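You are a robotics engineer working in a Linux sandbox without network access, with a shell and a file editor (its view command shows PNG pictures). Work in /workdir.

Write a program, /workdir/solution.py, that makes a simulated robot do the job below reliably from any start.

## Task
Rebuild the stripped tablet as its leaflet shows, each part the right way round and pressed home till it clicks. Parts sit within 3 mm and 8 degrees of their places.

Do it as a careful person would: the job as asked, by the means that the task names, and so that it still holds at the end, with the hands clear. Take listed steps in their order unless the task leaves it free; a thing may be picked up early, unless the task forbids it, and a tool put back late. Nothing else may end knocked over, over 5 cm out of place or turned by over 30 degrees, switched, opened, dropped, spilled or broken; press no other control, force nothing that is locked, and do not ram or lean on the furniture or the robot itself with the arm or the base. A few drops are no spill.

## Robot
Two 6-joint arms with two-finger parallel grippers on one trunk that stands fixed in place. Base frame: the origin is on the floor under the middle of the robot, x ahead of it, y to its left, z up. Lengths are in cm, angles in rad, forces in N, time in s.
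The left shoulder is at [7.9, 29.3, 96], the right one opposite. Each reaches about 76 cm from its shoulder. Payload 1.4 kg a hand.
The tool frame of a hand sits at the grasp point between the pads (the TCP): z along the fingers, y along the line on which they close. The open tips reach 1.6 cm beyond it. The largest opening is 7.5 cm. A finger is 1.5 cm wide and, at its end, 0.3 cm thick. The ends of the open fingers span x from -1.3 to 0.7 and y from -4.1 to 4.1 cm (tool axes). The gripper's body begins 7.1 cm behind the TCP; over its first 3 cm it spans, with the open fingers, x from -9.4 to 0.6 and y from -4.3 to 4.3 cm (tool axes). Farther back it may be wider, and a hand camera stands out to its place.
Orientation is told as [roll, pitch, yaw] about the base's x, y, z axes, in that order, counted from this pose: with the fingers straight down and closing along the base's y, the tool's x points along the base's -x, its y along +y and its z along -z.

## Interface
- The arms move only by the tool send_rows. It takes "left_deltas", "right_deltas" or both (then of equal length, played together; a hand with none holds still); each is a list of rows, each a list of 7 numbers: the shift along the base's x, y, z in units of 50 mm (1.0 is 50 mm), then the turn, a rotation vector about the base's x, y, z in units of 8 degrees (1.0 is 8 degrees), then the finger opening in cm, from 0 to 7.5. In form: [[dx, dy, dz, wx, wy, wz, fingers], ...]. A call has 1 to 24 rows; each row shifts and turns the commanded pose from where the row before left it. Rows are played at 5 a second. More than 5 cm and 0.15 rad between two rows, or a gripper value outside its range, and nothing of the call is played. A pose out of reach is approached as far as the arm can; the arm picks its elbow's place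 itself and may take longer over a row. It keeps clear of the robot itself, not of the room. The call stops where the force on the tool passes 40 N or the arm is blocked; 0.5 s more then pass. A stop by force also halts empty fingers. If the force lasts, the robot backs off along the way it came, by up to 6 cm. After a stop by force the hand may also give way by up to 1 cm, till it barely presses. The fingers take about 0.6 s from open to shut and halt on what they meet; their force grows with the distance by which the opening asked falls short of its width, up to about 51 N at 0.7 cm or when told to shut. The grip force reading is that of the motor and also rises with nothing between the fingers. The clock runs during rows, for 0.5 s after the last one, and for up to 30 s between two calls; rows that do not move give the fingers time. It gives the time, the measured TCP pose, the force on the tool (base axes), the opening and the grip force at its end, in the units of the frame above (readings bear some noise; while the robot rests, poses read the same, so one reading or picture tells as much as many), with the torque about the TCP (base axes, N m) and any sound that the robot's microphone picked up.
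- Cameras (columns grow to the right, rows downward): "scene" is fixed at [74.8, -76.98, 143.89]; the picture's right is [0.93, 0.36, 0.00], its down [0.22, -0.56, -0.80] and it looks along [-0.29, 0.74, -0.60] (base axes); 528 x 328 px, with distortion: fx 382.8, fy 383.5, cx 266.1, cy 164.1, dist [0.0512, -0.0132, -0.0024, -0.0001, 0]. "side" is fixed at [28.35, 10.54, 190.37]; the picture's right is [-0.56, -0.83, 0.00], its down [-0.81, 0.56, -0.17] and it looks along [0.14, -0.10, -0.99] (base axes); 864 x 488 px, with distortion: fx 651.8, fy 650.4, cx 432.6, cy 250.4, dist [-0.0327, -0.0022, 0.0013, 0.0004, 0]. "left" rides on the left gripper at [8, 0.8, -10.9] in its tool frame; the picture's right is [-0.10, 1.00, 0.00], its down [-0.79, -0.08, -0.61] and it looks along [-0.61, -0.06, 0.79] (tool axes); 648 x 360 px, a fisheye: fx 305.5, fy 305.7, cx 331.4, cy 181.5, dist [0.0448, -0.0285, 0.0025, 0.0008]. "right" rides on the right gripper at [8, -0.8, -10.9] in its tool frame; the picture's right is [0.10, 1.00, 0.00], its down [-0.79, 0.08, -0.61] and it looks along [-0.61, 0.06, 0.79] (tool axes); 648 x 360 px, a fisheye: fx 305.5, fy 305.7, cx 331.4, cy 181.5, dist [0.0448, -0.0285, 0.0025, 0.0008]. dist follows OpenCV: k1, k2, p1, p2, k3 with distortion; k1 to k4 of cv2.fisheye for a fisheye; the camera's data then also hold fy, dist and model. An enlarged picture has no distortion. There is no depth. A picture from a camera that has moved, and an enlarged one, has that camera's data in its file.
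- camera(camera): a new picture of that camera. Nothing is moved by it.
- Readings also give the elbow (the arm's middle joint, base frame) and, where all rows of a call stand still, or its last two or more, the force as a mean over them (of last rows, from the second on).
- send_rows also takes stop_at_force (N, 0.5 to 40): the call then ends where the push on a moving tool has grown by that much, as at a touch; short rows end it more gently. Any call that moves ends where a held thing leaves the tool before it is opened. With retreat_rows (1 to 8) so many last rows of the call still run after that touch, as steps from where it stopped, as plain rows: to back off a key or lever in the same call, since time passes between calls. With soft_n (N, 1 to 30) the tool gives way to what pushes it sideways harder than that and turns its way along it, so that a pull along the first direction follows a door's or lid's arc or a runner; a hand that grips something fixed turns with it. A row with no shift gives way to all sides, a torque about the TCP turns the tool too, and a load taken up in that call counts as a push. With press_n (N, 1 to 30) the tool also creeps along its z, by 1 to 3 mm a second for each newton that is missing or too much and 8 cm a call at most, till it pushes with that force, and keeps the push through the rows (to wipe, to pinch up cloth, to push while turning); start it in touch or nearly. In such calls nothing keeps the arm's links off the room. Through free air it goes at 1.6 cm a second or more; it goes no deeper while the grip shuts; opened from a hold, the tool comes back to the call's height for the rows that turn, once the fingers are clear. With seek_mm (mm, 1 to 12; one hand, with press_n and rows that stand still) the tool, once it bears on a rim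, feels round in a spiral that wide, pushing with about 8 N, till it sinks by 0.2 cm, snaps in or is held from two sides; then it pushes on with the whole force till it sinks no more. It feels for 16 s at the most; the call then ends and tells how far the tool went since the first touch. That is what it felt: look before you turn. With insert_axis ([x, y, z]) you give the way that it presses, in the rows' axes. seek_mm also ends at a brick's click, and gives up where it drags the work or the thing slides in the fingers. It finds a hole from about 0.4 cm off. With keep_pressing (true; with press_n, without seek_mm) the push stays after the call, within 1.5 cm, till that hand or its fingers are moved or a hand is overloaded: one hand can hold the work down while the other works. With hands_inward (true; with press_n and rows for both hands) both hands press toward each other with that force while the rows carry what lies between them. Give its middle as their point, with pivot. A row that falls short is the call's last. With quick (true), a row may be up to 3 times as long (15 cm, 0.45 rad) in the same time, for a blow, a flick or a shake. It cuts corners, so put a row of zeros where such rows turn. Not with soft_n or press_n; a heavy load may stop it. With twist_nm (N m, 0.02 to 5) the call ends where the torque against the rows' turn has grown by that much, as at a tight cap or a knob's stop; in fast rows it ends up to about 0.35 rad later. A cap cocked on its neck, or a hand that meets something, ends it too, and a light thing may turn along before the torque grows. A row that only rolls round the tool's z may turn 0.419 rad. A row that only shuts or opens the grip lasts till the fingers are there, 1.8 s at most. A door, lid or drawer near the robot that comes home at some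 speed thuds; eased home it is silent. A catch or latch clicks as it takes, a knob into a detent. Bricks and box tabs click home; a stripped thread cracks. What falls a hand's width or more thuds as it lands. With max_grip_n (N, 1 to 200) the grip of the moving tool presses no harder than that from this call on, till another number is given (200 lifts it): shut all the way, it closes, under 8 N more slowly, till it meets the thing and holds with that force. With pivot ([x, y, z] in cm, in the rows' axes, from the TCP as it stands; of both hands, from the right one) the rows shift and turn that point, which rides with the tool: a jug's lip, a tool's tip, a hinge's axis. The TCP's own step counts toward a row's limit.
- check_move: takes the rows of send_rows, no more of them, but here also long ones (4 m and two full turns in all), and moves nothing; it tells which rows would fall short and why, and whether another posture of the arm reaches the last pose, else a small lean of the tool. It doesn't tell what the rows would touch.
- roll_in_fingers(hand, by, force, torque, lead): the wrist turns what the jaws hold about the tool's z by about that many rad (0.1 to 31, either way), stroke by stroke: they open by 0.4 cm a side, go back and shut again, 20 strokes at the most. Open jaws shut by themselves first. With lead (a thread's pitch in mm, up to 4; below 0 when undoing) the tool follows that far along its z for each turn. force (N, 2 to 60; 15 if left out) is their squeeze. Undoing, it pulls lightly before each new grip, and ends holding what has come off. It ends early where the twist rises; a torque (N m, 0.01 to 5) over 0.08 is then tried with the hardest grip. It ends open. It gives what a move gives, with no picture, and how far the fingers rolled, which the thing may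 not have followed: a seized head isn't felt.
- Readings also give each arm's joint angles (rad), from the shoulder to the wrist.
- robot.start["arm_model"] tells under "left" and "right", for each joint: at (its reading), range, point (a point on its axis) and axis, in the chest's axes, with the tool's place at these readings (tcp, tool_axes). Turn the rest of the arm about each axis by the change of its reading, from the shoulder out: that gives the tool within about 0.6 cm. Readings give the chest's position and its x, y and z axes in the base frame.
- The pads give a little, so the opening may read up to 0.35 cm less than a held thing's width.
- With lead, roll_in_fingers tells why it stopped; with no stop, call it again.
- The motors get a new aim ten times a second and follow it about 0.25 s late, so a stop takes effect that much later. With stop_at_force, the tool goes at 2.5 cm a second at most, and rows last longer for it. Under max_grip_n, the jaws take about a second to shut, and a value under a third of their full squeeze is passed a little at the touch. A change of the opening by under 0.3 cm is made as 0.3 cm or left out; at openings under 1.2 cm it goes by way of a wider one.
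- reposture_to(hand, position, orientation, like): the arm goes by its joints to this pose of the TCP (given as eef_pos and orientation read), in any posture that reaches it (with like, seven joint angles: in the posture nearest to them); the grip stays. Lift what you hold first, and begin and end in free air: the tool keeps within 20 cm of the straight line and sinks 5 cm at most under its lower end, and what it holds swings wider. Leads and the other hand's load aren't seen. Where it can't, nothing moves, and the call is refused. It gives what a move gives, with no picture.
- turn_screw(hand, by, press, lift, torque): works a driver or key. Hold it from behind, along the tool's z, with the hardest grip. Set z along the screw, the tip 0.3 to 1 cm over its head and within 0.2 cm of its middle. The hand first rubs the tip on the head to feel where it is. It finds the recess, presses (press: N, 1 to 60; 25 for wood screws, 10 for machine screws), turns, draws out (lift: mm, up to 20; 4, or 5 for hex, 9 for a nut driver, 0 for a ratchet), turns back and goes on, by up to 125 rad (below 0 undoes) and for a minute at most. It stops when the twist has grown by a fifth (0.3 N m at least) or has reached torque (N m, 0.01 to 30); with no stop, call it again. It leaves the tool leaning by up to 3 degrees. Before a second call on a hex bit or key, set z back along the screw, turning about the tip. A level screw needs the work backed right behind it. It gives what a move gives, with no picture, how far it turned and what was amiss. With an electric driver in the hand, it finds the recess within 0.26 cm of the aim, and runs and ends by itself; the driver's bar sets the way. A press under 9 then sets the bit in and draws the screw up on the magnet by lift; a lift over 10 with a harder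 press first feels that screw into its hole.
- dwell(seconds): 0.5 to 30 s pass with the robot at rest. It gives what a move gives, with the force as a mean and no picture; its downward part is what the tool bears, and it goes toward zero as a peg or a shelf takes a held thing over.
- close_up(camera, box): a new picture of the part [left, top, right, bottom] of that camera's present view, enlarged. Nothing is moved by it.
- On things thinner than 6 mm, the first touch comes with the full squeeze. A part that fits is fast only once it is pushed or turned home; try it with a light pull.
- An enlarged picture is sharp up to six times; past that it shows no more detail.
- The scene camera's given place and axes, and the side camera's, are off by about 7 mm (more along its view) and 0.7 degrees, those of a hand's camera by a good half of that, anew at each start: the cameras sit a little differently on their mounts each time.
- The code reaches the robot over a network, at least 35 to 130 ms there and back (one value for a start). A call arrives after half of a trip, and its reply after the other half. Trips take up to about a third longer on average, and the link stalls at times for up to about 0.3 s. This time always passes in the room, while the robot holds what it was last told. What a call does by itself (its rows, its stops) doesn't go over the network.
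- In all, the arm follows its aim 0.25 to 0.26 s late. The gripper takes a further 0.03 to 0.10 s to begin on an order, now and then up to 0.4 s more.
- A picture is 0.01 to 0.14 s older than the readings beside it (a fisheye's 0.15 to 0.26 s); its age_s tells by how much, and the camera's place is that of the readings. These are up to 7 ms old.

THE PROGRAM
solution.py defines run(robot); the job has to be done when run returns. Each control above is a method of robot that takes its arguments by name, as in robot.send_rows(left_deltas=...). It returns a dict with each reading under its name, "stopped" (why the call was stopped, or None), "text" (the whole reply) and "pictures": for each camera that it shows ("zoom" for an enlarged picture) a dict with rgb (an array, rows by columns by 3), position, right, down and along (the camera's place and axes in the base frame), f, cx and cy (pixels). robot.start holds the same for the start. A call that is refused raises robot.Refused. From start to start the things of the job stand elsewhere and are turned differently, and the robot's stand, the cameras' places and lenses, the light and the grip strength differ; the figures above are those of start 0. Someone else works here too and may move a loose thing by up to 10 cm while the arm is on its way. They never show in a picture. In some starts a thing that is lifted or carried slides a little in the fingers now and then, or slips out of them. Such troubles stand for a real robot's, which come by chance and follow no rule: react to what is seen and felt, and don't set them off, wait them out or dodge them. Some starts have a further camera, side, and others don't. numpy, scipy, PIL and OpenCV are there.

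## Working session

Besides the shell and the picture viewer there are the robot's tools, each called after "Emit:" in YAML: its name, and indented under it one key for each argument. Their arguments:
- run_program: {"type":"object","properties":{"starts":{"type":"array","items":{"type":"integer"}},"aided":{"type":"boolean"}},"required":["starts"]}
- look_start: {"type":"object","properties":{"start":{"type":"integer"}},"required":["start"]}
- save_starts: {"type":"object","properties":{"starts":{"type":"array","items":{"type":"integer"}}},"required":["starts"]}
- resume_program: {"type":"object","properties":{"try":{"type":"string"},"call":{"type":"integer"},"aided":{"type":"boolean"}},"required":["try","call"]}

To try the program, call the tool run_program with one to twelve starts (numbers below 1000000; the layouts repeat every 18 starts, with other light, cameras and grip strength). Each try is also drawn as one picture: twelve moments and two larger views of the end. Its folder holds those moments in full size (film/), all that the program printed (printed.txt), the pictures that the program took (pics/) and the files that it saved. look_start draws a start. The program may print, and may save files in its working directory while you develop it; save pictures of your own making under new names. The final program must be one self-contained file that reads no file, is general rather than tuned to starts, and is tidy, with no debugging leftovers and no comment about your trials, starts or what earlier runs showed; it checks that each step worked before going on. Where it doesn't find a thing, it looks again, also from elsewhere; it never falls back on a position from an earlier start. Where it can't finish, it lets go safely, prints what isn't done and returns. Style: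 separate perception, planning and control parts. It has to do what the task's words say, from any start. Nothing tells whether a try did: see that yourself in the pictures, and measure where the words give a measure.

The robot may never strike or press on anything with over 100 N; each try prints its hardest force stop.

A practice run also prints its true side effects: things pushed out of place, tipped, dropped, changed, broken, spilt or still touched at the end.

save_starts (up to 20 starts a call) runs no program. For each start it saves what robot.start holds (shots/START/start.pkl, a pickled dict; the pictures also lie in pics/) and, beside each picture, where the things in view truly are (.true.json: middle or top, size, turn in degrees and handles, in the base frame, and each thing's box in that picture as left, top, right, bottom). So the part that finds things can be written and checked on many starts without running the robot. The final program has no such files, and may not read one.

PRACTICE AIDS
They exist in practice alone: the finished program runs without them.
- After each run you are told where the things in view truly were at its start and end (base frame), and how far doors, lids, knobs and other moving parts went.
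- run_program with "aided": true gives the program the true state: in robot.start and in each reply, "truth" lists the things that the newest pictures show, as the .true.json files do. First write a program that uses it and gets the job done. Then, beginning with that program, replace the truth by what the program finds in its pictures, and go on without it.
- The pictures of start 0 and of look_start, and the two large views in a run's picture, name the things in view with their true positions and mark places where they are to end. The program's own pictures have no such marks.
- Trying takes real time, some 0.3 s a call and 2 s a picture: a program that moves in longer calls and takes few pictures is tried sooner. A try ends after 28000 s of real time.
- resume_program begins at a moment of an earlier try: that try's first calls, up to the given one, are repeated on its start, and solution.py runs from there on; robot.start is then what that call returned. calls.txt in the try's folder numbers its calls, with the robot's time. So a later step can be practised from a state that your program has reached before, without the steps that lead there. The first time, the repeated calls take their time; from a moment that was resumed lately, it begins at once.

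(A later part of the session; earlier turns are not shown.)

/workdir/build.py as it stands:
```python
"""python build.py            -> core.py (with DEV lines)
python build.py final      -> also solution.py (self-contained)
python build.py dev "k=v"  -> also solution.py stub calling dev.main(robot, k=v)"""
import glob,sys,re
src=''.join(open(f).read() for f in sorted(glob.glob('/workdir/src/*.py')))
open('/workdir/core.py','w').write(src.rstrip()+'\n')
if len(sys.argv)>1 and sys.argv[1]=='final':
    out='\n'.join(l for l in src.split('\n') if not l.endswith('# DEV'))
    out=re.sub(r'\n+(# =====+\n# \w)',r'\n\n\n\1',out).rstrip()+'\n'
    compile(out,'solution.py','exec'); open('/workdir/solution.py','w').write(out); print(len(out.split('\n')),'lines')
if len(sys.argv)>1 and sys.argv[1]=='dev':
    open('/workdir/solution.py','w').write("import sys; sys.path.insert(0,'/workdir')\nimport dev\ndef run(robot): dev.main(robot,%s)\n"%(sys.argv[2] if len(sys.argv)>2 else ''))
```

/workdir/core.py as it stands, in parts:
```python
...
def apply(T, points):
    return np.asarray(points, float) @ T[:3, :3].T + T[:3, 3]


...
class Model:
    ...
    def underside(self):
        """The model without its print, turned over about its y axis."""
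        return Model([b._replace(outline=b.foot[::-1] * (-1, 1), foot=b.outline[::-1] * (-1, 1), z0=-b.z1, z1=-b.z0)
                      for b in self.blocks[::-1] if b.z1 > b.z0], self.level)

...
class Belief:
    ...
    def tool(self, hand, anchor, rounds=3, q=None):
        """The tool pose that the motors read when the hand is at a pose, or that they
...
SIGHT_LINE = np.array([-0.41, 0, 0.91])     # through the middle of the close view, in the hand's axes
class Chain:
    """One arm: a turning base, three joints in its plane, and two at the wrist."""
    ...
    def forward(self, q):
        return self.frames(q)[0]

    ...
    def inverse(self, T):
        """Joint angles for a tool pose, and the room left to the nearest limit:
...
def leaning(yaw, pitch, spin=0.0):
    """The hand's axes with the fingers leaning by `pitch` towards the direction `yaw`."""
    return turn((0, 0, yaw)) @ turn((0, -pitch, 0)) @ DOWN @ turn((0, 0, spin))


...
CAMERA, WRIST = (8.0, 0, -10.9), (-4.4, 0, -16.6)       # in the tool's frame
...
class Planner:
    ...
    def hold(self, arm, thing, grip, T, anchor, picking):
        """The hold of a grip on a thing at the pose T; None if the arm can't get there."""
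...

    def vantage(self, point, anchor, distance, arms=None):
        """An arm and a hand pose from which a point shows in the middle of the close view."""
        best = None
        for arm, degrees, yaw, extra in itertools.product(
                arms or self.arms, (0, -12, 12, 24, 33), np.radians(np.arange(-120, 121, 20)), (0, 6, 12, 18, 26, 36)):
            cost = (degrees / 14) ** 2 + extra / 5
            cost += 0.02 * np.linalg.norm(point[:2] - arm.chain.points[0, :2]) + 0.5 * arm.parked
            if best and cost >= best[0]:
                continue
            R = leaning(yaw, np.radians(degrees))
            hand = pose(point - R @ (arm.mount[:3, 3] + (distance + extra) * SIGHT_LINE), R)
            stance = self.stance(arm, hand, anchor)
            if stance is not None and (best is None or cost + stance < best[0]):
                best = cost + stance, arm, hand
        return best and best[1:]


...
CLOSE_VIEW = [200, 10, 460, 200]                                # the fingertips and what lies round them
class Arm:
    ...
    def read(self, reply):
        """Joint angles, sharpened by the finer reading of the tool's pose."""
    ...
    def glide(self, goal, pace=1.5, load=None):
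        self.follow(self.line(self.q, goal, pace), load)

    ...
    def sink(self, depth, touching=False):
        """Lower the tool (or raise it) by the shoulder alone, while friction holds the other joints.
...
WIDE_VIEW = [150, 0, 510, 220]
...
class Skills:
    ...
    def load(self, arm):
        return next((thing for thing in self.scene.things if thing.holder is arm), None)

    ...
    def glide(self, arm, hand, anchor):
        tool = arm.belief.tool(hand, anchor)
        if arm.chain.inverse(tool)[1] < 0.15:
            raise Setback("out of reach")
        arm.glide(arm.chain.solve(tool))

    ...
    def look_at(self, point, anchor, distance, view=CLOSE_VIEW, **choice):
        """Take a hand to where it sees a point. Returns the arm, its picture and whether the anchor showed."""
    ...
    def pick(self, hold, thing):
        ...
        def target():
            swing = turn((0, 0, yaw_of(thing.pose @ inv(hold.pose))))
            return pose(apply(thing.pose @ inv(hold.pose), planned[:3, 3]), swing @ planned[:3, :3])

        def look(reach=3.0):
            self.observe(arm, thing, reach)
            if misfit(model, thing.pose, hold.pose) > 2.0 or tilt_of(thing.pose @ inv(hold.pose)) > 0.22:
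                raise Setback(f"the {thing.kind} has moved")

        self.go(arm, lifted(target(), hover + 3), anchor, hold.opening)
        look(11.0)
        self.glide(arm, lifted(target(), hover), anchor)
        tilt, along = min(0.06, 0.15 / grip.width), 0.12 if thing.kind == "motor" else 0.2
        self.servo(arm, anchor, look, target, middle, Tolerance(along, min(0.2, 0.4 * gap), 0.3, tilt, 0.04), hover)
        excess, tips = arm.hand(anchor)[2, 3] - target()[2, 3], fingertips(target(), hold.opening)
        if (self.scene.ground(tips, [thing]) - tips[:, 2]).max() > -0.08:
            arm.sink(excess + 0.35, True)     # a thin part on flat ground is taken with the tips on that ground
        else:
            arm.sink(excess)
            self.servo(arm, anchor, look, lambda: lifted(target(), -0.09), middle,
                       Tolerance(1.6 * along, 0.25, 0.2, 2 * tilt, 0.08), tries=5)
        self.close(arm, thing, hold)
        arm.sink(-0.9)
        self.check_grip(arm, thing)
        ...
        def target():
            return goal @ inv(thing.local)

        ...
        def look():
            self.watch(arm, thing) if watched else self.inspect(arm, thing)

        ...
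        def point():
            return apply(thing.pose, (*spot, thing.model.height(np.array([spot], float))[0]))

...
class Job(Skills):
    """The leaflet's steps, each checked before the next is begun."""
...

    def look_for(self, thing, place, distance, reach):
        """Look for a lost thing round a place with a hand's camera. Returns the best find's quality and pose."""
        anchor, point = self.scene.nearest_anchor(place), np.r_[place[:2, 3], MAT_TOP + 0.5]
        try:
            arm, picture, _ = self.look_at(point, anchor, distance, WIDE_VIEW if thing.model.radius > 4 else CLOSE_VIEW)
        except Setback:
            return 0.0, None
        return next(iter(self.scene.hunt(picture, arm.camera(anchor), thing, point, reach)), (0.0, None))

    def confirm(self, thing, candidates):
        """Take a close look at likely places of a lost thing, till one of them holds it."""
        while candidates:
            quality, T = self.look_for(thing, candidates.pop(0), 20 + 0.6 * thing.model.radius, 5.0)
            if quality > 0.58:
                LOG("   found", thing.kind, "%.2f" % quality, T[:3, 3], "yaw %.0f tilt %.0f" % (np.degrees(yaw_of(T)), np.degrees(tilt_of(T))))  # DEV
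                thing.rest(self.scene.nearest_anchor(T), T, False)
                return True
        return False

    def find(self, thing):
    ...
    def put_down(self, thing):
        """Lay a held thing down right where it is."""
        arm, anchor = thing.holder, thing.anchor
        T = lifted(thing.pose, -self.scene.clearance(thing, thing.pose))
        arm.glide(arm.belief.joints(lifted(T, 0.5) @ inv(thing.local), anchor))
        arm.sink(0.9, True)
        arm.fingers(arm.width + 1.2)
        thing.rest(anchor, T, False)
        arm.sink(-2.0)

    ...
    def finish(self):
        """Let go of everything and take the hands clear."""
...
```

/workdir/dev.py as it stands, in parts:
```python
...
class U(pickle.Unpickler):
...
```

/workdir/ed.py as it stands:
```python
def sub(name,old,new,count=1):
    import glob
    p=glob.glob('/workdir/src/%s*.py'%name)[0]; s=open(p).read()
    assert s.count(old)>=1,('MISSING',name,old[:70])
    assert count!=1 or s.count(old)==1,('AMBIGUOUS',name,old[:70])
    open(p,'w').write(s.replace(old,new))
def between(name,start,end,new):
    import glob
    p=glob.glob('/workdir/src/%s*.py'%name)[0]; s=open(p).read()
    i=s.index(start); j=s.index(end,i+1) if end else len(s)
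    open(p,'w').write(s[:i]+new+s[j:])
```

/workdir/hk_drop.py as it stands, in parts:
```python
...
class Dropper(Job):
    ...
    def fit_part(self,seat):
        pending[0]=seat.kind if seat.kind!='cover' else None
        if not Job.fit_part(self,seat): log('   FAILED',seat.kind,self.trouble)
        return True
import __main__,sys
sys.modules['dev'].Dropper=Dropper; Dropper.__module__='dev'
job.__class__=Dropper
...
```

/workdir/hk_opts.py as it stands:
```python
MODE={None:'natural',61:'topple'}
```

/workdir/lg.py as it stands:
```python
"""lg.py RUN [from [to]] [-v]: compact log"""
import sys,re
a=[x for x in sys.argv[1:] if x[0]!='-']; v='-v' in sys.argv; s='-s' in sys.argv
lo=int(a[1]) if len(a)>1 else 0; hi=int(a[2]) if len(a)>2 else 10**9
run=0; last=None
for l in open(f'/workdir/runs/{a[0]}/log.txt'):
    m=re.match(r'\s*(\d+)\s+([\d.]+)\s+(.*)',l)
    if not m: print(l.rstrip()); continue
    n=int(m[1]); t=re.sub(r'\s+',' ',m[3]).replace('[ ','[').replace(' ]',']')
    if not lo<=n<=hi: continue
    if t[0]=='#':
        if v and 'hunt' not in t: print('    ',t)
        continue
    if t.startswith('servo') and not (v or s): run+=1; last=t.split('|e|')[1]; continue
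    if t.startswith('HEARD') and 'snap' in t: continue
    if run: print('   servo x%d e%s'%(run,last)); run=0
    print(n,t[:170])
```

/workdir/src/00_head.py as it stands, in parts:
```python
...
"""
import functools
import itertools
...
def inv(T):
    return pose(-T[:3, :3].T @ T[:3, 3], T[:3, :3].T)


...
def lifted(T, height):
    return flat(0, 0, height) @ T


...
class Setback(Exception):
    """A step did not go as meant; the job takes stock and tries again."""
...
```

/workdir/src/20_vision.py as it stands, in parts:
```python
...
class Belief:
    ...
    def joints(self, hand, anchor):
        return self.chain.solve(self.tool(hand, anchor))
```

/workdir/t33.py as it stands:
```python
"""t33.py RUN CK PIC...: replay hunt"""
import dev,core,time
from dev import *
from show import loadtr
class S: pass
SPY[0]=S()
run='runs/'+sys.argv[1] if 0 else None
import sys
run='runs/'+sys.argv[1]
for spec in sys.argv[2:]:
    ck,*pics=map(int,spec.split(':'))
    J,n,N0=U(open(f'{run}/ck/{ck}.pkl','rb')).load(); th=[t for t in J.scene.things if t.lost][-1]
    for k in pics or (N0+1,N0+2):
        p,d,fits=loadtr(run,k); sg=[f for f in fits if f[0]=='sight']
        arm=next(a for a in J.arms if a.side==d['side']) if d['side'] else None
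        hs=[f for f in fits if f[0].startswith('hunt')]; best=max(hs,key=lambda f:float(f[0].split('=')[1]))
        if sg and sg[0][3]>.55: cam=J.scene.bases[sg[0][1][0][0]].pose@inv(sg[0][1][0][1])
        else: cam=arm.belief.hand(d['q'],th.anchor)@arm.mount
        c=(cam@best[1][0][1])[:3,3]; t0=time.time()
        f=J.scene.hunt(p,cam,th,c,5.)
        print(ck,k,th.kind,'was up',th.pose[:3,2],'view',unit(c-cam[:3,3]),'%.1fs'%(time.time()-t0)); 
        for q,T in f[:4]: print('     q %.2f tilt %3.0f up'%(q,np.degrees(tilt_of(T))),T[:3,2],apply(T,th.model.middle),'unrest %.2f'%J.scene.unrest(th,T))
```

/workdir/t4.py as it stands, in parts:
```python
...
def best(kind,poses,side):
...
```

```bash
cd /workdir && python t33.py 027_start61 339:78:79 463:105:106 521:119:120 2>&1 | tail -40; python show.py 027_start61 fp 79 105 106 107 119 120
```

```text
339 78 selfie camera was up [0. 0. 1.] view [ 0.392 -0.207 -0.896] 4.8s
     q 0.93 tilt 178 up [-0.026  0.009 -1.   ] [49.57  31.795 74.363] unrest 0.00
     q 0.93 tilt 178 up [-0.026  0.009 -1.   ] [49.57  31.795 74.363] unrest 0.00
     q 0.76 tilt 143 up [ 0.23  -0.549 -0.803] [49.35  31.894 74.877] unrest 0.35
     q 0.76 tilt 143 up [ 0.23  -0.549 -0.803] [49.35  31.894 74.877] unrest 0.35
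339 79 selfie camera was up [0. 0. 1.] view [ 0.286  0.068 -0.956] 4.8s
     q 0.97 tilt 179 up [-0.01  -0.007 -1.   ] [46.02  32.44  74.431] unrest 0.00
     q 0.97 tilt 179 up [-0.01  -0.007 -1.   ] [46.02  32.44  74.431] unrest 0.00
     q 0.99 tilt 141 up [-0.589 -0.216 -0.779] [46.043 32.448 74.615] unrest 0.25
     q 0.99 tilt 141 up [-0.589 -0.216 -0.779] [46.043 32.448 74.615] unrest 0.25
463 105 selfie camera was up [-0.004 -0.967 -0.256] view [ 0.416  0.002 -0.909] 4.5s
     q 0.93 tilt  91 up [ 0.01   1.    -0.019] [45.723 35.538 74.813] unrest 0.00
     q 0.93 tilt  91 up [ 0.01   1.    -0.019] [45.723 35.538 74.813] unrest 0.00
     q 0.95 tilt  90 up [0.038 0.999 0.005] [45.835 35.539 75.03 ] unrest 0.03
     q 0.95 tilt  90 up [0.038 0.999 0.005] [45.835 35.539 75.03 ] unrest 0.04
463 106 selfie camera was up [-0.004 -0.967 -0.256] view [ 0.408 -0.005 -0.913] 4.7s
     q 0.97 tilt  91 up [ 0.01   1.    -0.019] [45.726 35.591 74.817] unrest 0.00
     q 0.97 tilt  91 up [ 0.01   1.    -0.019] [45.726 35.591 74.817] unrest 0.00
     q 0.95 tilt  90 up [ 0.029  1.    -0.001] [45.834 35.593 75.027] unrest 0.03
     q 0.95 tilt  90 up [ 0.029  1.    -0.001] [45.834 35.593 75.027] unrest 0.04
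521 119 selfie camera was up [-0.027 -0.967 -0.254] view [ 0.403  0.01  -0.915] 4.6s
     q 0.69 tilt  88 up [-0.024 -0.999  0.029] [45.436 35.249 74.792] unrest 0.00
     q 0.69 tilt  88 up [-0.024 -0.999  0.029] [45.436 35.249 74.792] unrest 0.00
     q 0.70 tilt  90 up [-0.054 -0.999  0.004] [45.544 35.248 75.014] unrest 0.03
     q 0.68 tilt  87 up [0.004 0.999 0.044] [45.436 35.283 74.789] unrest 0.00
521 120 selfie camera was up [-0.027 -0.967 -0.254] view [ 0.385  0.117 -0.916] 4.7s
     q 0.82 tilt  91 up [ 0.016  1.    -0.009] [45.441 35.31  74.795] unrest 0.00
     q 0.82 tilt  91 up [ 0.016  1.    -0.009] [45.441 35.31  74.795] unrest 0.00
     q 0.73 tilt  98 up [-0.029 -0.99  -0.139] [45.539 35.338 75.007] unrest 0.10
     q 0.73 tilt  98 up [-0.029 -0.99  -0.139] [45.539 35.338 75.007] unrest 0.10
```

View /workdir/v/a.png

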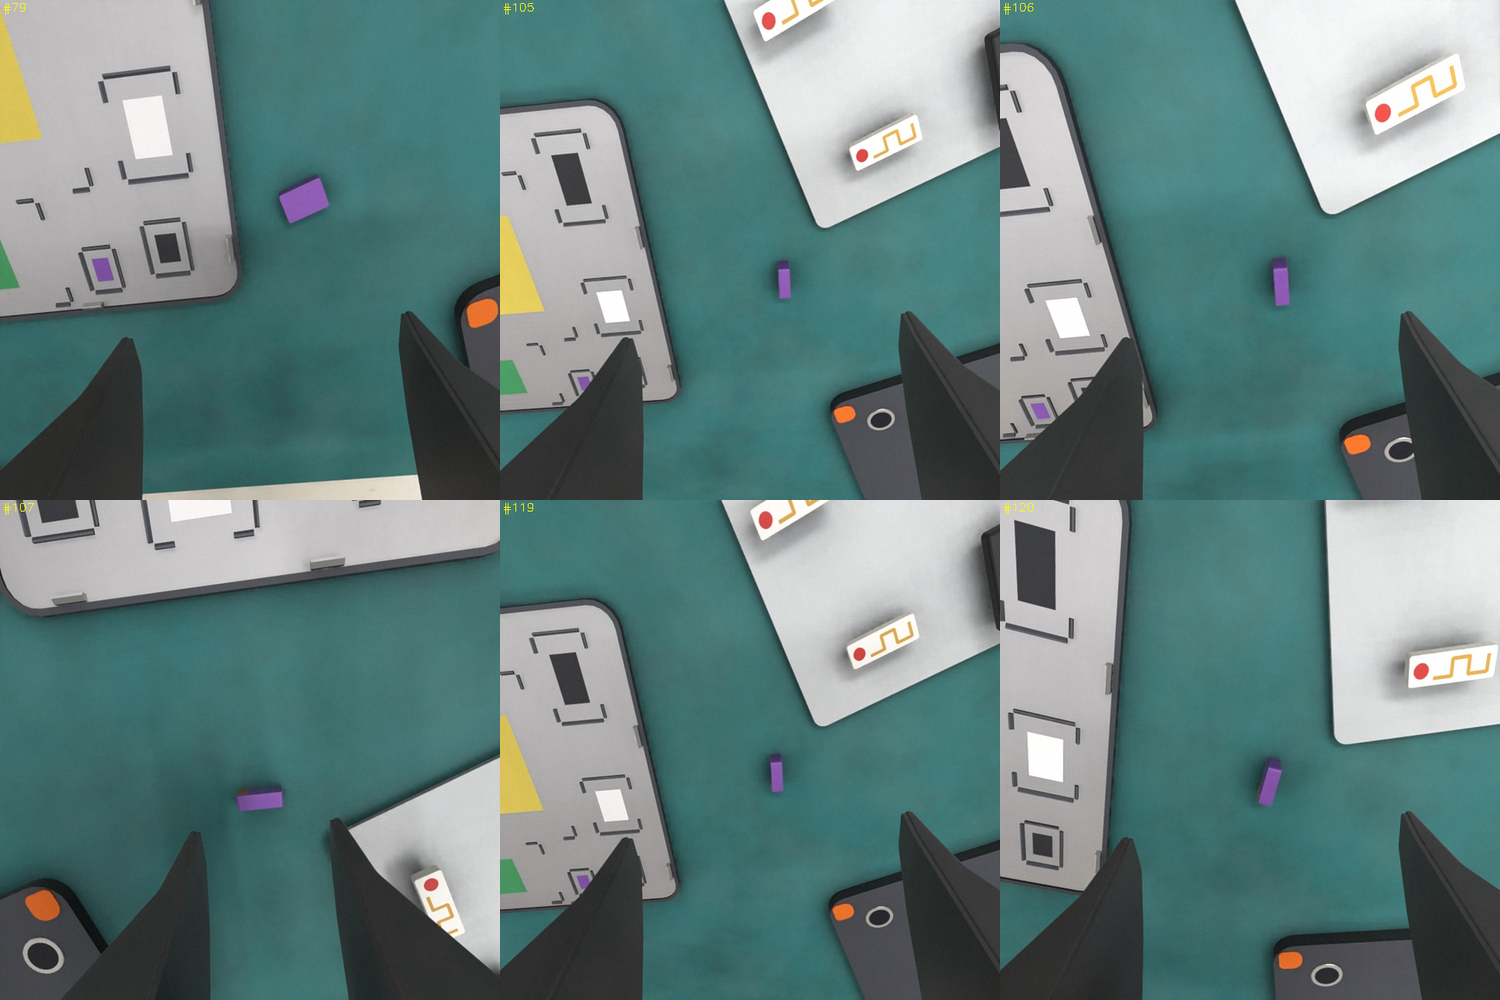

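```bash
cd /workdir && cat > e19.py <<'E'
from ed import *
sub('35','''    def vantage(self, point, anchor, distance, arms=None):
        """An arm and a hand pose from which a point shows in the middle of the close view."""''','''    def vantage(self, point, anchor, distance, arms=None, normal=(0, 0, 0)):
        """An arm and a hand pose from which a point shows in the middle of the close view,
        and a face with the given normal shows broadly."""''')
sub('35','''            cost = (degrees / 14) ** 2 + extra / 5
            cost += 0.02 * np.linalg.norm(point[:2] - arm.chain.points[0, :2]) + 0.5 * arm.parked
            if best and cost >= best[0]:
                continue
            R = leaning(yaw, np.radians(degrees))
''','''            R = leaning(yaw, np.radians(degrees))
            cost = (degrees / 14) ** 2 + extra / 5 - 14 * abs(R @ SIGHT_LINE @ normal)
            cost += 0.02 * np.linalg.norm(point[:2] - arm.chain.points[0, :2]) + 0.5 * arm.parked
            if best and cost >= best[0]:
                continue
''')
sub('60','''    def look_for(self, thing, place, distance, reach):''','''    def look_for(self, thing, place, distance, reach, **choice):''')
sub('60','''            arm, picture, _ = self.look_at(point, anchor, distance, WIDE_VIEW if thing.model.radius > 4 else CLOSE_VIEW)
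''','''            view = WIDE_VIEW if thing.model.radius > 4 else CLOSE_VIEW
            arm, picture, _ = self.look_at(point, anchor, distance, view, **choice)
''')
sub('60','''        """Take a close look at likely places of a lost thing, till one of them holds it."""
        while candidates:
            quality, T = self.look_for(thing, candidates.pop(0), 20 + 0.6 * thing.model.radius, 5.0)
''','''        """Take a close look at likely places of a lost thing, till one of them holds it.
        One that stands on edge is looked in the face, to tell its top from its underside."""
        distance = 20 + 0.6 * thing.model.radius
        while candidates:
            quality, T = self.look_for(thing, candidates.pop(0), distance, 5.0)
            if quality > 0.58 and abs(T[2, 2]) < 0.6:
                second = self.look_for(thing, T, distance, 2.0, normal=T[:3, 2])
                quality, T = second if second[0] > 0.58 else (quality, T)
''')
sub('50','''        look(11.0)
        self.glide(arm, lifted(target(), hover), anchor)
''','''        look(11.0)
        now = self.planner.hold(arm, thing, grip, thing.pose, anchor, True)
        if now is None or now.cost > hold.cost + 3:
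            raise Setback(f"the {thing.kind} can't be taken as planned")
        self.glide(arm, lifted(target(), hover), anchor)
''')
sub('60','''        arm.glide(arm.belief.joints(lifted(T, 0.5) @ inv(thing.local), anchor))
        arm.sink(0.9, True)
''','''        with contextlib.suppress(Setback):
            arm.glide(arm.belief.joints(lifted(T, 0.5) @ inv(thing.local), anchor))
            arm.sink(0.9, True)
''')
sub('00','import functools','import contextlib\nimport functools')
E
python e19.py && echo "MODE={None:'natural'}" > hk_opts.py && python - <<'E'
s=open('/workdir/hk_drop.py').read()
s=s.replace("""        if not Job.fit_part(self,seat): log('   FAILED',seat.kind,self.trouble)
""","""        if not Job.fit_part(self,seat):
            log('   FAILED',seat.kind,self.trouble); self.finish()
            if seat.kind=='main board': return False
""")
open('/workdir/hk_drop.py','w').write(s)
E
python build.py dev "hook='hk_drop.py'"
```

```text
(no output)
```

Emit:
run_program:
  starts: [62,63]
  aided: true

```text
start 62: the program ran to its end; ended at 5536 s after 2968 calls; force stops 0; side effects: none; picture: runs/029_start62/film.png
truly, at the start (base frame, cm): tablet main board middle [47.4, -23.1, 75.6], turned -117.0 degrees; tablet socket board middle [42.9, -31.8, 75.7], turned -117.0 degrees; large shield can middle [43.1, -17.1, 75.5], turned -117.0 degrees; small shield can middle [40.8, -21.7, 75.5], turned -117.0 degrees; copper heat sink middle [37.7, -27.7, 75.5], turned -117.0 degrees; tablet ribbon middle [50.0, -40.7, 75.6], turned -117.0 degrees; rear camera middle [28.7, 40.0, 75.8], turned -89.0 degrees; selfie camera middle [28.8, 35.7, 75.7], turned -89.0 degrees; modem middle [34.6, -33.8, 75.6], turned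 -117.0 degrees; headphone socket middle [28.9, 31.4, 75.7], turned -89.0 degrees; vibration motor middle [40.2, -37.0, 75.6], turned -117.0 degrees; antenna middle [29.0, 26.2, 75.7], turned -89.0 degrees; antenna middle [34.7, 27.9, 75.7], turned -89.0 degrees; tablet speaker middle [34.5, 38.3, 75.8], turned -89.0 degrees; tablet speaker middle [34.6, 33.3, 75.8], turned -89.0 degrees; tablet battery middle [32.1, -5.0, 74.8], turned -56.0 degrees
truly, at the end (base frame, cm): tablet main board middle [50.3, 2.7, 74.7], turned -88.0 degrees; tablet socket board middle [38.3, 2.4, 74.8], turned -88.0 degrees; large shield can middle [50.9, 4.1, 75.0], turned -88.0 degrees; small shield can middle [51.0, 0.9, 75.0], turned -88.0 degrees; copper heat sink middle [50.9, 2.7, 75.3], turned -89.0 degrees; tablet ribbon middle [43.8, 2.5, 75.0], turned -89.0 degrees; rear camera middle [50.3, 11.9, 74.9], turned -89.0 degrees; selfie camera middle [50.9, 9.1, 74.8], turned -89.0 degrees; modem middle [46.1, 12.0, 74.8], turned -89.0 degrees; headphone socket middle [32.0, -5.3, 74.5], turned 57.0 degrees; vibration motor middle [44.1, -5.9, 74.8], turned 169.0 degrees; antenna middle [35.1, 22.2, 74.5], turned 52.0 degrees; antenna middle [48.8, -6.9, 74.8], turned -89.0 degrees; tablet speaker middle [40.1, -6.8, 74.9], turned -89.0 degrees; tablet speaker middle [39.7, 11.6, 74.9], turned -88.0 degrees; tablet battery middle [43.6, 6.5, 74.9], turned -89.0 degrees
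Done: every part has clicked home.
calls 2968 pics 866 clock 5536 real 5696 cpu 1944

start 63: the program ran to its end; ended at 2546 s after 2395 calls; force stops 1, the hardest at 40 N; side effects: none; picture: runs/029_start63/film.png
truly, at the start (base frame, cm): tablet main board middle [38.3, -20.9, 75.6], turned -95.0 degrees; tablet socket board middle [37.5, -30.7, 75.7], turned -95.0 degrees; large shield can middle [32.1, -16.9, 75.5], turned -95.0 degrees; small shield can middle [31.7, -22.1, 75.5], turned -95.0 degrees; copper heat sink middle [31.1, -28.8, 75.5], turned -95.0 degrees; tablet ribbon middle [47.4, -36.2, 75.6], turned -95.0 degrees; rear camera middle [32.3, 45.0, 75.8], turned -125.0 degrees; selfie camera middle [29.8, 41.5, 75.7], turned -125.0 degrees; modem middle [30.5, -35.7, 75.6], turned -95.0 degrees; headphone socket middle [27.3, 37.9, 75.7], turned -125.0 degrees; vibration motor middle [37.0, -36.5, 75.6], turned -95.0 degrees; antenna middle [24.4, 33.7, 75.7], turned -125.0 degrees; antenna middle [30.0, 31.7, 75.7], turned -125.0 degrees; tablet speaker middle [35.9, 40.2, 75.8], turned -125.0 degrees; tablet speaker middle [33.1, 36.1, 75.8], turned -125.0 degrees; tablet battery middle [27.7, 1.4, 74.9], turned -106.0 degrees
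truly, at the end (base frame, cm): tablet main board middle [42.2, 0.5, 74.7], turned -92.0 degrees; tablet socket board middle [30.2, 1.0, 74.8], turned -92.0 degrees; large shield can middle [42.9, 1.9, 75.0], turned -92.0 degrees; small shield can middle [42.7, -1.3, 75.0], turned 88.0 degrees; copper heat sink middle [35.4, 0.7, 74.7], turned 88.0 degrees; tablet ribbon middle [35.7, 0.8, 75.0], turned -94.0 degrees; rear camera middle [42.8, 9.7, 74.9], turned -91.0 degrees; selfie camera middle [43.3, 6.9, 74.8], turned -93.0 degrees; modem middle [38.6, 10.1, 74.8], turned -92.0 degrees; headphone socket middle [27.7, 37.5, 75.7], turned -124.0 degrees; vibration motor middle [26.5, -18.0, 74.4], turned 66.0 degrees; antenna middle [24.8, 33.1, 75.7], turned -124.0 degrees; antenna middle [30.8, 31.3, 75.7], turned -114.0 degrees; tablet speaker middle [36.4, 40.2, 75.8], turned -123.0 degrees; tablet speaker middle [33.4, 35.8, 75.8], turned -124.0 degrees; tablet battery middle [25.8, -0.9, 74.5], turned 179.0 degrees
The right hand could not be taken clear: right hand out of reach, approached as far as the arm can: row 1 (row 1: joint 4 at its end (1 is at the shoulder); short by 1.8 cm and 0.0 rad).
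The right hand could not be taken clear: right hand out of reach, approached as far as the arm can: row 1 (row 1: joint 4 at its end (1 is at the shoulder); short by 1.7 cm and 0.0 rad).
The right hand could not be taken clear: right hand out of reach, approached as far as the arm can: row 1 (row 1: joint 4 at its end (1 is at the shoulder); short by 2.0 cm and 0.0 rad).
The right hand could not be taken clear: right hand out of reach, approached as far as the arm can: row 1 (row 1: joint 4 at its end (1 is at the shoulder); short by 1.9 cm and 0.0 rad).
The right hand could not be taken clear: right hand out of reach, approached as far as the arm can: row 1 (row 1: joint 4 at its end (1 is at the shoulder); short by 1.6 cm and 0.0 rad).
The right hand could not be taken clear: right hand out of reach, approached as far as the arm can: row 1 (row 1: joint 4 at its end (1 is at the shoulder); short by 1.9 cm and 0.0 rad).
The right hand could not be taken clear: right hand out of reach, approached as far as the arm can: row 1 (row 1: joint 4 at its end (1 is at the shoulder); short by 1.7 cm and 0.0 rad).
The right hand could not be taken clear: right hand out of reach, approached as far as the arm can: row 1 (row 1: joint 4 at its end (1 is at the shoulder); short by 1.7 cm and 0.0 rad).
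The right hand could not be taken clear: right hand out of reach, approached as far as the arm can: row 1 (row 1: joint 4 at its end (1 is at the shoulder); short by 1.6 cm and 0.0 rad).
The right hand could not be taken clear: right hand out of reach, approached as far as the arm can: row 1 (row 1: joint 4 at its end (1 is at the shoulder); short by 1.6 cm and 0.0 rad).
Done: every part has clicked home.
calls 2395 pics 412 clock 2546 real 2420 cpu 444
```

```bash
cd /workdir && python sm.py 029 && grep -h "FAILED\|TESTDROP\|FIND" runs/029_start62/log.txt | sed 's/  */ /g' | cut -c1-190
```

```text
029_start62 surv@6 77s; clea@56 43s; mainboar@92 251s L6 f24 [test drop,main board is not in fingers,fingers missed main board*4,slid]; sockboar@287 179s L4 f12 [test drop,socket board is not in finge,J*3,slid]; largcan@436 128s L2 f18 [test drop,large can is not in fingers]; smalcan@535 121s L2 f12 [test drop,small can is not in fingers]; heatsink@637 254s L5 f12 [test drop,heat sink is not in fingers,J*5,out of reach,slid]; ribb@824 113s L2 [test drop,ribbon is not in fingers]; mode@905 162s L3 f18 [test drop,modem is not in fingers]; selfcame@1016 158s L3 [test drop,selfie camera is not in fing]; rearcame@1150 101s L2 [test drop,rear camera is not in finger]; moto@1238 243s L2 [test drop,motor is not in fingers*2,held thing left tool]; headsock@1416 843s [test drop,headphone socket is not in f,headphone socket can't be ta*2]; ante@1815 1872s L2 [test drop,antenna is not in fingers,antenna is not where it was*9,fingers missed antenna,antenna is out of reach*2]; ante@2332 175s L3 [test drop,antenna is not in fingers,antenna has moved,antenna can't be taken as pl]; spea@2455 265s L2 f18 [test drop,speaker is not in fingers,speaker has moved]; spea@2603 100s L2 f12 [test drop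,speaker is not in fingers]; batt@2687 127s L2 f18 [J,test drop,battery is not in fingers]; batt@2775 187s L2 f18 [test drop,battery is not in fingers]; cove@2897 92s f30
029_start63 surv@6 73s; clea@56 40s; clea@89 43s; mainboar@122 102s L2 f24 [test drop,main board is not in fingers,arm was blocked ]; sockboar@199 99s L2 f12 [test drop,socket board is not in finge]; largcan@277 126s L3 [test drop,large can is not in fingers,fingers missed large can]; smalcan@372 206s L2 [test drop,small can is not in fingers]; heatsink@511 447s L3 [test drop,heat sink is not in fingers,heat sink is not where it wa*4,work is not where it was*2,fingers missed heat sink*3,J*3,slid*3,out of reach]; ribb@851 85s L2 [test drop,ribbon is not in fingers]; mode@927 122s L3 f12 [modem can't be taken as plan,test drop,modem is not in fingers]; selfcame@1012 82s L2 [test drop,selfie camera is not in fing]; rearcame@1086 229s L2 [test drop,rear camera is not in finger,J]; moto@1230 234s [motor is not where it was,motor can't be taken as plan,held thing left tool,motor is not in fingers,force on tool passed its lim,motor has moved*3,right hand out of reach, app*5]; headsock@1427 91s L14 [right hand out of reach, app*14]; ante@1547 77s L14 [right hand out of reach, app*14]; ante@1667 79s L14 [right hand out of reach, app*14]; spea@1787 75s L14 [right hand out of reach, app*14]; spea@1907 79s L14 [right hand out of reach, app*14]; batt@2027 66s L14 [right hand out of reach, app*14]; batt@2147 65s L14 [right hand out of reach, app*14]; cove@2267 62s L14 [right hand out of reach, app*14]
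 112 146.2 TESTDROP main board from [50.078 -1.451 77.936]
 120 157.3 FIND True main board [ 51.566 -10.813 74.619] tilt 9 TRUE main board [52.0, -10.4, 74.7] yaw -103.0 tilt 10
 311 405.9 TESTDROP socket board from [38.89 -0.971 77.178]
 319 416.3 FIND True socket board [42.424 -8.446 74.912] tilt 0 TRUE cket board [43.0, -8.1, 75.0] yaw -98.0 tilt 0
 455 581.1 TESTDROP large can from [49.434 3.33 77.967]
 466 604.3 FIND True large can [49.688 -1.281 75.099] tilt 1 TRUE shield can [50.6, -1.2, 75.1] yaw -99.0 tilt 1
 559 712.5 TESTDROP small can from [ 47.782 -12.583 77.671]
 567 722.6 FIND True small can [ 44.444 -18.582 74.823] tilt 2 TRUE shield can [44.9, -18.1, 74.8] yaw -115.0 tilt 0
 653 825.3 TESTDROP heat sink from [49.608 -1.224 77.771]
 668 857.9 FIND True heat sink [50.16 -8.429 75.01 ] tilt 3 TRUE heat sink [51.1, -8.3, 75.0] yaw -103.0 tilt 8
 852 1095.0 TESTDROP ribbon from [42.112 2.476 76.93 ]
 862 1116.2 FIND True ribbon [44.752 -1.552 74.952] tilt 2 TRUE let ribbon [46.1, -1.5, 74.9] yaw -93.0 tilt 1
 929 1202.3 TESTDROP modem from [ 43.416 -13.857 77.105]
 937 1222.0 FIND True modem [ 42.286 -23.825 74.939] tilt 0 TRUE modem [42.8, -23.3, 74.9] yaw -116.0 tilt 0
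1033 1356.3 TESTDROP selfie camera from [49.397 9.893 79.197]
1041 1369.5 FIND True selfie camera [51.738 13.665 74.422] tilt 1 TRUE fie camera [53.2, 13.7, 74.5] yaw -178.0 tilt 0
1174 1521.3 TESTDROP rear camera from [48.736 14.488 78.835]
1182 1533.1 FIND True rear camera [50.131 19.943 74.502] tilt 1 TRUE ear camera [51.6, 20.0, 74.6] yaw -111.0 tilt 0 | fie camera [50.7, 9.0, 74.8] yaw -90.0 tilt 0
1256 1616.9 TESTDROP motor from [ 44.07 -26.35 77.383]
1264 1629.1 FIND True motor [ 43.271 -34.604 74.865] tilt 179 TRUE tion motor [43.8, -34.0, 75.0] yaw -158.0 tilt 180
1284 1662.2 FIND True motor [ 44.252 -33.454 74.858] tilt 179 TRUE tion motor [44.7, -32.9, 75.0] yaw -136.0 tilt 180
1316 1716.7 FIND True motor [ 30.221 -16.803 74.774] tilt 89 TRUE tion motor [30.8, -16.4, 74.9] yaw -31.0 tilt 90
1345 1756.8 FIND True motor [ 29.898 -17.834 74.459] tilt 1 TRUE tion motor [30.4, -17.2, 74.4] yaw -110.0 tilt 0
1437 1867.6 TESTDROP headphone socket from [44.492 -5.742 78.13 ]
1449 1910.9 FIND True headphone socket [43.552 -1.922 75.059] tilt 89 TRUE one socket [45.2, -1.8, 75.0] yaw -34.0 tilt 90
1491 1991.2 FIND True headphone socket [31.35 -4.973 74.373] tilt 179 TRUE one socket [33.0, -4.9, 74.5] yaw 121.0 tilt 180
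1524 2072.6 FIND True headphone socket [30.727 -5.509 74.96 ] tilt 89 TRUE one socket [32.4, -5.5, 75.0] yaw 27.0 tilt 90
1569 2148.3 FIND True headphone socket [30.326 -5.731 74.374] tilt 176 TRUE one socket [32.1, -5.7, 74.5] yaw 31.0 tilt 0
1605 2238.8 FIND True headphone socket [31.009 -5.224 74.761] tilt 89 TRUE one socket [32.7, -5.2, 74.7] yaw 121.0 tilt 90
1636 2293.3 FIND True headphone socket [29.991 -5.417 74.357] tilt 179 TRUE one socket [31.7, -5.4, 74.5] yaw 142.0 tilt 0
1668 2367.7 FIND True headphone socket [30.303 -5.088 74.7 ] tilt 89 TRUE one socket [32.0, -5.1, 74.7] yaw -149.0 tilt 90
1698 2434.7 FIND True headphone socket [30.17 -4.164 74.41 ] tilt 179 TRUE one socket [31.8, -4.2, 74.5] yaw -150.0 tilt 180
1733 2512.2 FIND True headphone socket [31.696 -4.942 74.319] tilt 177 TRUE one socket [33.4, -4.9, 74.5] yaw -58.0 tilt 0
1766 2586.4 FIND True headphone socket [31.09 -5.253 74.972] tilt 89 TRUE one socket [32.8, -5.2, 75.0] yaw 27.0 tilt 90
1810 2668.3 FIND True headphone socket [30.272 -5.281 74.356] tilt 175 TRUE one socket [32.0, -5.3, 74.5] yaw 57.0 tilt 0
1813 2678.6 FAILED headphone socket the headphone socket can't be taken as planned
1831 2704.7 TESTDROP antenna from [37.789 25.708 76.99 ]
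1856 2784.6 FIND True antenna [ 48.87 -19.422 75.471] tilt 154 TRUE 
1870 2840.0 FIND True antenna [ 41.032 -15.229 75.324] tilt 166 TRUE 
1968 3188.6 FIND True antenna [ 59.705 -19.064 74.721] tilt 141 TRUE 
1989 3271.5 FIND True antenna [ 49.054 -19.364 75.092] tilt 158 TRUE 
2042 3443.9 FIND True antenna [ 67.276 -17.252 74.541] tilt 140 TRUE 
2081 3595.8 FIND True antenna [ 74.813 -19.235 74.521] tilt 94 TRUE 
2104 3688.6 FIND True antenna [ 73.377 -15.713 74.324] tilt 169 TRUE 
2157 3828.7 FIND True antenna [ 55.672 -12.648 74.611] tilt 161 TRUE 
2299 4422.4 FIND True antenna [77.426 21.596 74.558] tilt 44 TRUE 
2330 4557.3 FIND True antenna [80.637 21.552 74.519] tilt 40 TRUE 
2330 4557.3 FAILED antenna the antenna is out of reach
2355 4602.6 TESTDROP antenna from [39.766 19.622 77.067]
2363 4624.8 FIND True antenna [35.761 27.914 75.158] tilt 145 TRUE antenna [36.0, 23.4, 75.6] yaw 52.0 tilt 90 | antenna [36.3, 28.2, 75.2] yaw -116.0 tilt 90
2401 4687.0 FIND True antenna [30.721 18.833 74.395] tilt 1 TRUE antenna [35.1, 22.2, 74.5] yaw 52.0 tilt 0 | antenna [31.2, 19.2, 74.5] yaw -82.0 tilt 0
2477 4781.6 TESTDROP speaker from [37.722 23.272 77.187]
2485 4797.3 FIND True speaker [40.618 30.525 74.516] tilt 179 TRUE et speaker [34.5, 38.3, 75.8] yaw -89.0 tilt 0 | et speaker [41.1, 30.9, 74.6] yaw -65.0 tilt 180
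2546 4942.8 FIND True speaker [42.912 21.985 74.597] tilt 170 TRUE et speaker [43.6, 23.6, 76.0] yaw 180.0 tilt 90
2619 5034.8 TESTDROP speaker from [39.379 32.739 76.885]
2627 5044.2 FIND True speaker [38.307 37.571 74.731] tilt 7 TRUE et speaker [38.8, 37.9, 74.8] yaw -84.0 tilt 8
2709 5150.6 TESTDROP battery from [35.439 5.032 77.321]
2717 5165.5 FIND True battery [32.84 4.379 75.002] tilt 4 TRUE et battery [34.5, 4.3, 75.0] yaw -22.0 tilt 5
2829 5333.8 TESTDROP battery from [35.331 -0.002 77.265]
2837 5344.4 FIND True battery [40.294 -3.62 75.346] tilt 7 TRUE et battery [43.6, 6.6, 74.9] yaw -89.0 tilt 0
```

```bash
cd /workdir && python lg.py 029_start63 1228 1445 | cut -c1-200 | head -70; sed -n '1385,1392p' runs/029_start63/calls.txt | cut -c1-200; cat am.py
```

```text
1230 DONE rear camera [0.004 -0.001 0. 0. 0. 0.029] TRUE rear camera [44.6, 12.0, 74.9] yaw -90.0 tilt 0 z [74.6, 75.3]
1230 CHECKPOINT 1230 == fit motor pics 375 real 1519s cpu 288s
1230 route right cost 0.0 + 0.1 pitch 10 at [-0. -0.4 0.] w 1.3 open 1.8 3.2752608480661682 final tilt 0.00
1235 SETBACK the motor is not where it was
1235 CHECKPOINT 1235 lost motor pics 376 real 1525s cpu 290s
1241 found motor 0.97 [46.489 -35.389 75.067] yaw -95 tilt 177
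1241 FIND True motor [46.49 -35.402 74.832] tilt 177 TRUE tion motor [49.3, -35.0, 75.0] yaw -61.0 tilt 180
1241 righting right cost 6.1 tilt 177 -> 103 hand tilt 38 -> 36 w 1.3 at [25.369 -17.943 74.858]
1245 SETBACK the motor can't be taken as planned
1245 righting right cost 1.3 tilt 178 -> 100 hand tilt 38 -> 42 w 1.3 at [25.362 -21.943 75.559]
   servo x4 e 1.2
1263 closed w 1.19 tips at [0.12 0.048 0.364]
1267 STOPPED send_rows stopped in row 20 (right hand): the held thing left the tool; the commanded pose is now the measured one
1269 SETBACK stopped in row 20 (right hand): the held thing left the tool; the commanded pose is now the measured one
1269 SETBACK the motor is not in the fingers
1269 CHECKPOINT 1269 lost motor pics 385 real 1564s cpu 298s
1278 found motor 0.95 [30.881 -25.755 75.211] yaw -171 tilt 89
1278 FIND True motor [31.057 -25.6 75.213] tilt 89 TRUE tion motor [33.9, -25.1, 75.4] yaw 130.0 tilt 90
1278 righting right cost 0.1 tilt 89 -> 52 hand tilt 1 -> 36 w 1.3 at [25.369 -17.943 74.3]
   servo x8 e 1.5
1312 closed w 1.16 tips at [0.083 0.085 0.023]
1318 STOPPED send_rows stopped in row 3 (right hand): the force on the tool passed its limit at 40 N (the readings are from after the stop); the commanded pose is now the meas
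1320 SETBACK stopped in row 3 (right hand): the force on the tool passed its limit at 40 N (the readings are from after the stop); the commanded pose is now the measured one
1327 righting right cost 0.2 tilt 50 -> 30 hand tilt 14 -> 6 w 1.3 at [25.382 -9.943 74.319]
1330 SETBACK the motor has moved
1330 righting left cost 0.2 tilt 91 -> 43 hand tilt 12 -> 36 w 1.3 at [25.375 -13.943 74.858]
1339 SETBACK the motor has moved
1339 righting left cost 0.9 tilt 90 -> 34 hand tilt 38 -> 18 w 1.3 at [25.382 -9.943 74.594]
1342 SETBACK the motor has moved
1342 righting right cost 1.8 tilt 94 -> 36 hand tilt 40 -> 18 w 1.3 at [25.382 -9.943 74.3]
   servo x9 e 2.0
1387 SETBACK right hand out of reach, approached as far as the arm can: row 1 (row 1: joint 4 at its end (1 is at the shoulder); short by 2.5 cm and 0.052 rad)
1387 righting right cost 1.6 tilt 90 -> 53 hand tilt 1 -> 36 w 1.3 at [25.369 -17.943 74.3]
1395 SETBACK right hand out of reach, approached as far as the arm can: row 1 (row 1: joint 4 at its end (1 is at the shoulder); short by 1.0 cm and 0.0 rad)
1395 righting left cost 2.4 tilt 90 -> 34 hand tilt 38 -> 18 w 1.3 at [25.382 -9.943 74.594]
1403 SETBACK right hand out of reach, approached as far as the arm can: row 1 (row 1: joint 4 at its end (1 is at the shoulder); short by 1.9 cm and 0.0 rad)
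1403 righting left cost 1.9 tilt 90 -> 42 hand tilt 12 -> 36 w 1.3 at [25.382 -9.943 74.858]
1411 SETBACK right hand out of reach, approached as far as the arm can: row 1 (row 1: joint 4 at its end (1 is at the shoulder); short by 1.9 cm and 0.0 rad)
1411 righting right cost 3.2 tilt 90 -> 32 hand tilt 40 -> 18 w 1.3 at [25.382 -9.943 74.3]
1419 SETBACK right hand out of reach, approached as far as the arm can: row 1 (row 1: joint 4 at its end (1 is at the shoulder); short by 1.2 cm and 0.0 rad)
1419 FAILED motor right hand out of reach, approached as far as the arm can: row 1 (row 1: joint 4 at its end (1 is at the shoulder); short by 1.2 cm and 0.0 rad)
1427 CHECKPOINT 1427 == fit headphone socket pics 412 real 1724s cpu 322s
1427 route left cost 0.1 + 0.0 pitch 10 at [0.4 -0. 0.17] w 1.0 open 1.5 3.0 [16. -12.5 -0.35 -0. -0. -2.356] tilt 0.00
1435 SETBACK right hand out of reach, approached as far as the arm can: row 1 (row 1: joint 4 at its end (1 is at the shoulder); short by 1.9 cm and 0.0 rad)
1435 route left cost 0.2 + 0.1 pitch 0 at [-0. -0.5 0.17] w 1.6 open 2.1 3.6 [12. -12.5 -0.35 -0. -0. -1.571] tilt 0.00
1443 SETBACK right hand out of reach, approached as far as the arm can: row 1 (row 1: joint 4 at its end (1 is at the shoulder); short by 1.8 cm and 0.0 rad)
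1443 route left cost 1.1 + 0.0 pitch 10 at [0.675 -0. 0.335] w 1.0 open 1.5 3.0 [4. -12.5 0.29 -0. -0. -2.356] tilt 0.00
1385 1887.0 s send_rows
1386 1887.8 s send_rows
1387 1888.7 s send_rows
1388 1889.5 s send_rows
1389 1891.0 s reposture_to
1390 1891.8 s send_rows
1391 1892.6 s send_rows
1392 1893.5 s send_rows
"""am.py RUN from to [joint]: per send, in mrad: move, aim-q at the end"""
import pickle,sys,numpy as np
def load(run):
    f=open(f'/workdir/runs/{run}/arm.pkl','rb'); R=[]
    while True:
        try: R.append(pickle.load(f))
        except EOFError: return R
if __name__=='__main__':
    np.set_printoptions(precision=1,suppress=True,linewidth=200,floatmode='fixed')
    for n,side,before,aims,q,play,w in load(sys.argv[1]):
        if int(sys.argv[2])<=n<=int(sys.argv[3]): print(n,side[0],len(aims),'move',1e3*(q-before),'lead',1e3*(aims[-1]-q),'play1',1e3*play[:,1],'w %.2f'%w)
```

```bash
cd /workdir && cat > t34.py <<'E'
import sys,pickle
from core import *
from am import load
np.set_printoptions(precision=2,suppress=True,linewidth=200)
st=pickle.load(open('shots/0/start.pkl','rb')); ch={s:Chain(st,s) for s in ('left','right')}
print(ch['right'].limits.T)
for n,side,before,aims,q,play,w in load(sys.argv[1]):
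    if int(sys.argv[2])<=n<=int(sys.argv[3]):
        T=ch[side].forward(q); print(n,side[0],len(aims),'q',q,'aim-q',aims[-1]-q,'tool',T[:3,3],'z',T[:3,2],'wr',apply(T,WRIST),'room %.1f'%ch[side].inverse(T)[1])
E
python t34.py 029_start63 1305 1318; echo; python t34.py 029_start63 1342 1350;  python t34.py 029_start63 1374 1450; python - <<'E'
import dev,pickle
from dev import *
class S: pass
SPY[0]=S()
for n in (1427,1547,2267):
    J,_,_=U(open(f'runs/029_start63/ck/{n}.pkl','rb')).load(); a=J.arms[1]; print(a.q,a.tool[:3,3],a.aim)
E
```

```text
[[-2.58 -1.54  0.03 -1.54  0.03 -2.06]
 [ 3.02  2.06  3.05  1.54  3.11  2.06]]
1305 r 1 q [ 0.25  0.63  1.92  0.74  1.6  -0.47] aim-q [-0.    0.02 -0.   -0.   -0.   -0.  ] tool [ 34.41 -25.16  77.19] z [-0.14 -0.06 -0.99] wr [ 40.01 -21.24  92.94] room 7.9
1307 r 4 q [ 0.25  0.65  1.9   0.76  1.6  -0.47] aim-q [-0.    0.07  0.01 -0.01 -0.   -0.  ] tool [ 34.43 -25.16  77.15] z [-0.15 -0.07 -0.99] wr [ 40.22 -21.18  92.82] room 7.8
1308 r 1 q [ 0.25  0.65  1.9   0.76  1.6  -0.47] aim-q [-0.    0.02 -0.   -0.   -0.   -0.  ] tool [ 34.43 -25.15  77.2 ] z [-0.15 -0.07 -0.99] wr [ 40.23 -21.18  92.86] room 7.7
1310 r 1 q [ 0.25  0.65  1.9   0.76  1.6  -0.47] aim-q [-0.    0.02 -0.    0.   -0.   -0.  ] tool [ 34.42 -25.16  77.21] z [-0.15 -0.07 -0.99] wr [ 40.24 -21.18  92.87] room 7.7
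1311 r 1 q [ 0.25  0.65  1.9   0.76  1.6  -0.47] aim-q [-0.    0.02 -0.   -0.   -0.   -0.  ] tool [ 34.41 -25.16  77.22] z [-0.15 -0.07 -0.99] wr [ 40.24 -21.18  92.88] room 7.7
1313 r 5 q [ 0.25  0.61  1.9   0.76  1.6  -0.47] aim-q [-0.   -0.03 -0.    0.    0.   -0.  ] tool [ 35.   -24.99  78.04] z [-0.12 -0.06 -0.99] wr [ 40.32 -21.16  93.91] room 7.8
1314 r 1 q [ 0.25  0.61  1.9   0.76  1.6  -0.47] aim-q [-0.    0.02 -0.    0.   -0.   -0.  ] tool [ 35.01 -24.99  78.03] z [-0.12 -0.06 -0.99] wr [ 40.32 -21.16  93.9 ] room 7.8
1316 r 15 q [ 0.35  0.05  2.73 -0.11  1.21 -0.6 ] aim-q [ 0.01 -0.02  0.01 -0.02 -0.02 -0.02] tool [ 28.34 -18.01  78.61] z [ 0.27  0.48 -0.83] wr [ 25.65 -22.81  94.88] room 3.2
1317 r 5 q [ 0.35  0.21  2.76 -0.23  1.19 -0.6 ] aim-q [ 0.    0.04  0.01 -0.05  0.01 -0.  ] tool [ 27.   -18.26  75.45] z [ 0.22  0.47 -0.85] wr [ 25.36 -22.92  91.9 ] room 3.0

[[-2.58 -1.54  0.03 -1.54  0.03 -2.06]
 [ 3.02  2.06  3.05  1.54  3.11  2.06]]
1345 l 28 q [-0.72  0.15  1.74  1.25  1.57 -0.02] aim-q [-0.02 -0.03  0.01  0.02  0.02  0.01] tool [26.12 47.93 96.21] z [ 0.01  0.01 -1.  ] wr [ 29.35  50.6  112.87] room 2.9
1347 r 19 q [ 0.71  1.02  1.39  1.47  1.77 -0.24] aim-q [ 0.    0.02 -0.02  0.03  0.02 -0.01] tool [ 28.71 -16.06  81.14] z [-0.37 -0.58 -0.73] wr [36.44 -3.66 90.17] room 0.7
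1349 r 5 q [ 0.71  1.08  1.39  1.4   1.78 -0.25] aim-q [-0.    0.02 -0.01 -0.03  0.02 -0.01] tool [ 28.73 -16.21  78.31] z [-0.36 -0.58 -0.73] wr [36.36 -3.74 87.32] room 1.3
[[-2.58 -1.54  0.03 -1.54  0.03 -2.06]
 [ 3.02  2.06  3.05  1.54  3.11  2.06]]
1375 r 5 q [ 0.71  1.14  1.31  1.46  1.79 -0.25] aim-q [-0.    0.08  0.02 -0.03 -0.   -0.  ] tool [ 29.37 -15.91  77.99] z [-0.37 -0.61 -0.7 ] wr [37.04 -3.15 86.54] room 0.8
1376 r 4 q [ 0.71  1.16  1.29  1.48  1.79 -0.24] aim-q [-0.    0.09  0.02 -0.03 -0.01 -0.  ] tool [ 29.43 -15.91  78.19] z [-0.38 -0.62 -0.69] wr [37.15 -2.97 86.44] room 0.5
1377 r 1 q [ 0.72  1.16  1.28  1.48  1.79 -0.24] aim-q [-0.    0.02 -0.   -0.   -0.   -0.  ] tool [ 29.48 -15.83  78.21] z [-0.37 -0.62 -0.69] wr [37.17 -2.9  86.49] room 0.5
1379 r 6 q [ 0.72  1.19  1.24  1.54  1.8  -0.24] aim-q [-0.    0.09  0.04 -0.05 -0.01 -0.01] tool [ 29.51 -15.83  78.57] z [-0.39 -0.64 -0.66] wr [37.37 -2.65 86.28] room -0.0
1380 r 4 q [ 0.72  1.21  1.21  1.57  1.8  -0.23] aim-q [-0.    0.1   0.02 -0.03 -0.   -0.01] tool [ 29.58 -15.78  78.8 ] z [-0.4  -0.65 -0.65] wr [37.53 -2.47 86.18] room -0.3
[ 0.719  1.134  1.414  1.538  1.819 -0.235] [ 26.834 -18.528  80.04 ] [-0.736  0.127  1.743  1.222  1.552 -0.013]
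[ 0.719  1.118  1.591  1.535  1.825 -0.234] [ 23.565 -21.528  81.162] [-0.736  0.127  1.743  1.222  1.552 -0.013]
[ 0.704  1.071  1.791  1.529  1.833 -0.237] [ 20.365 -24.771  83.497] [-0.736  0.127  1.743  1.222  1.552 -0.013]
```

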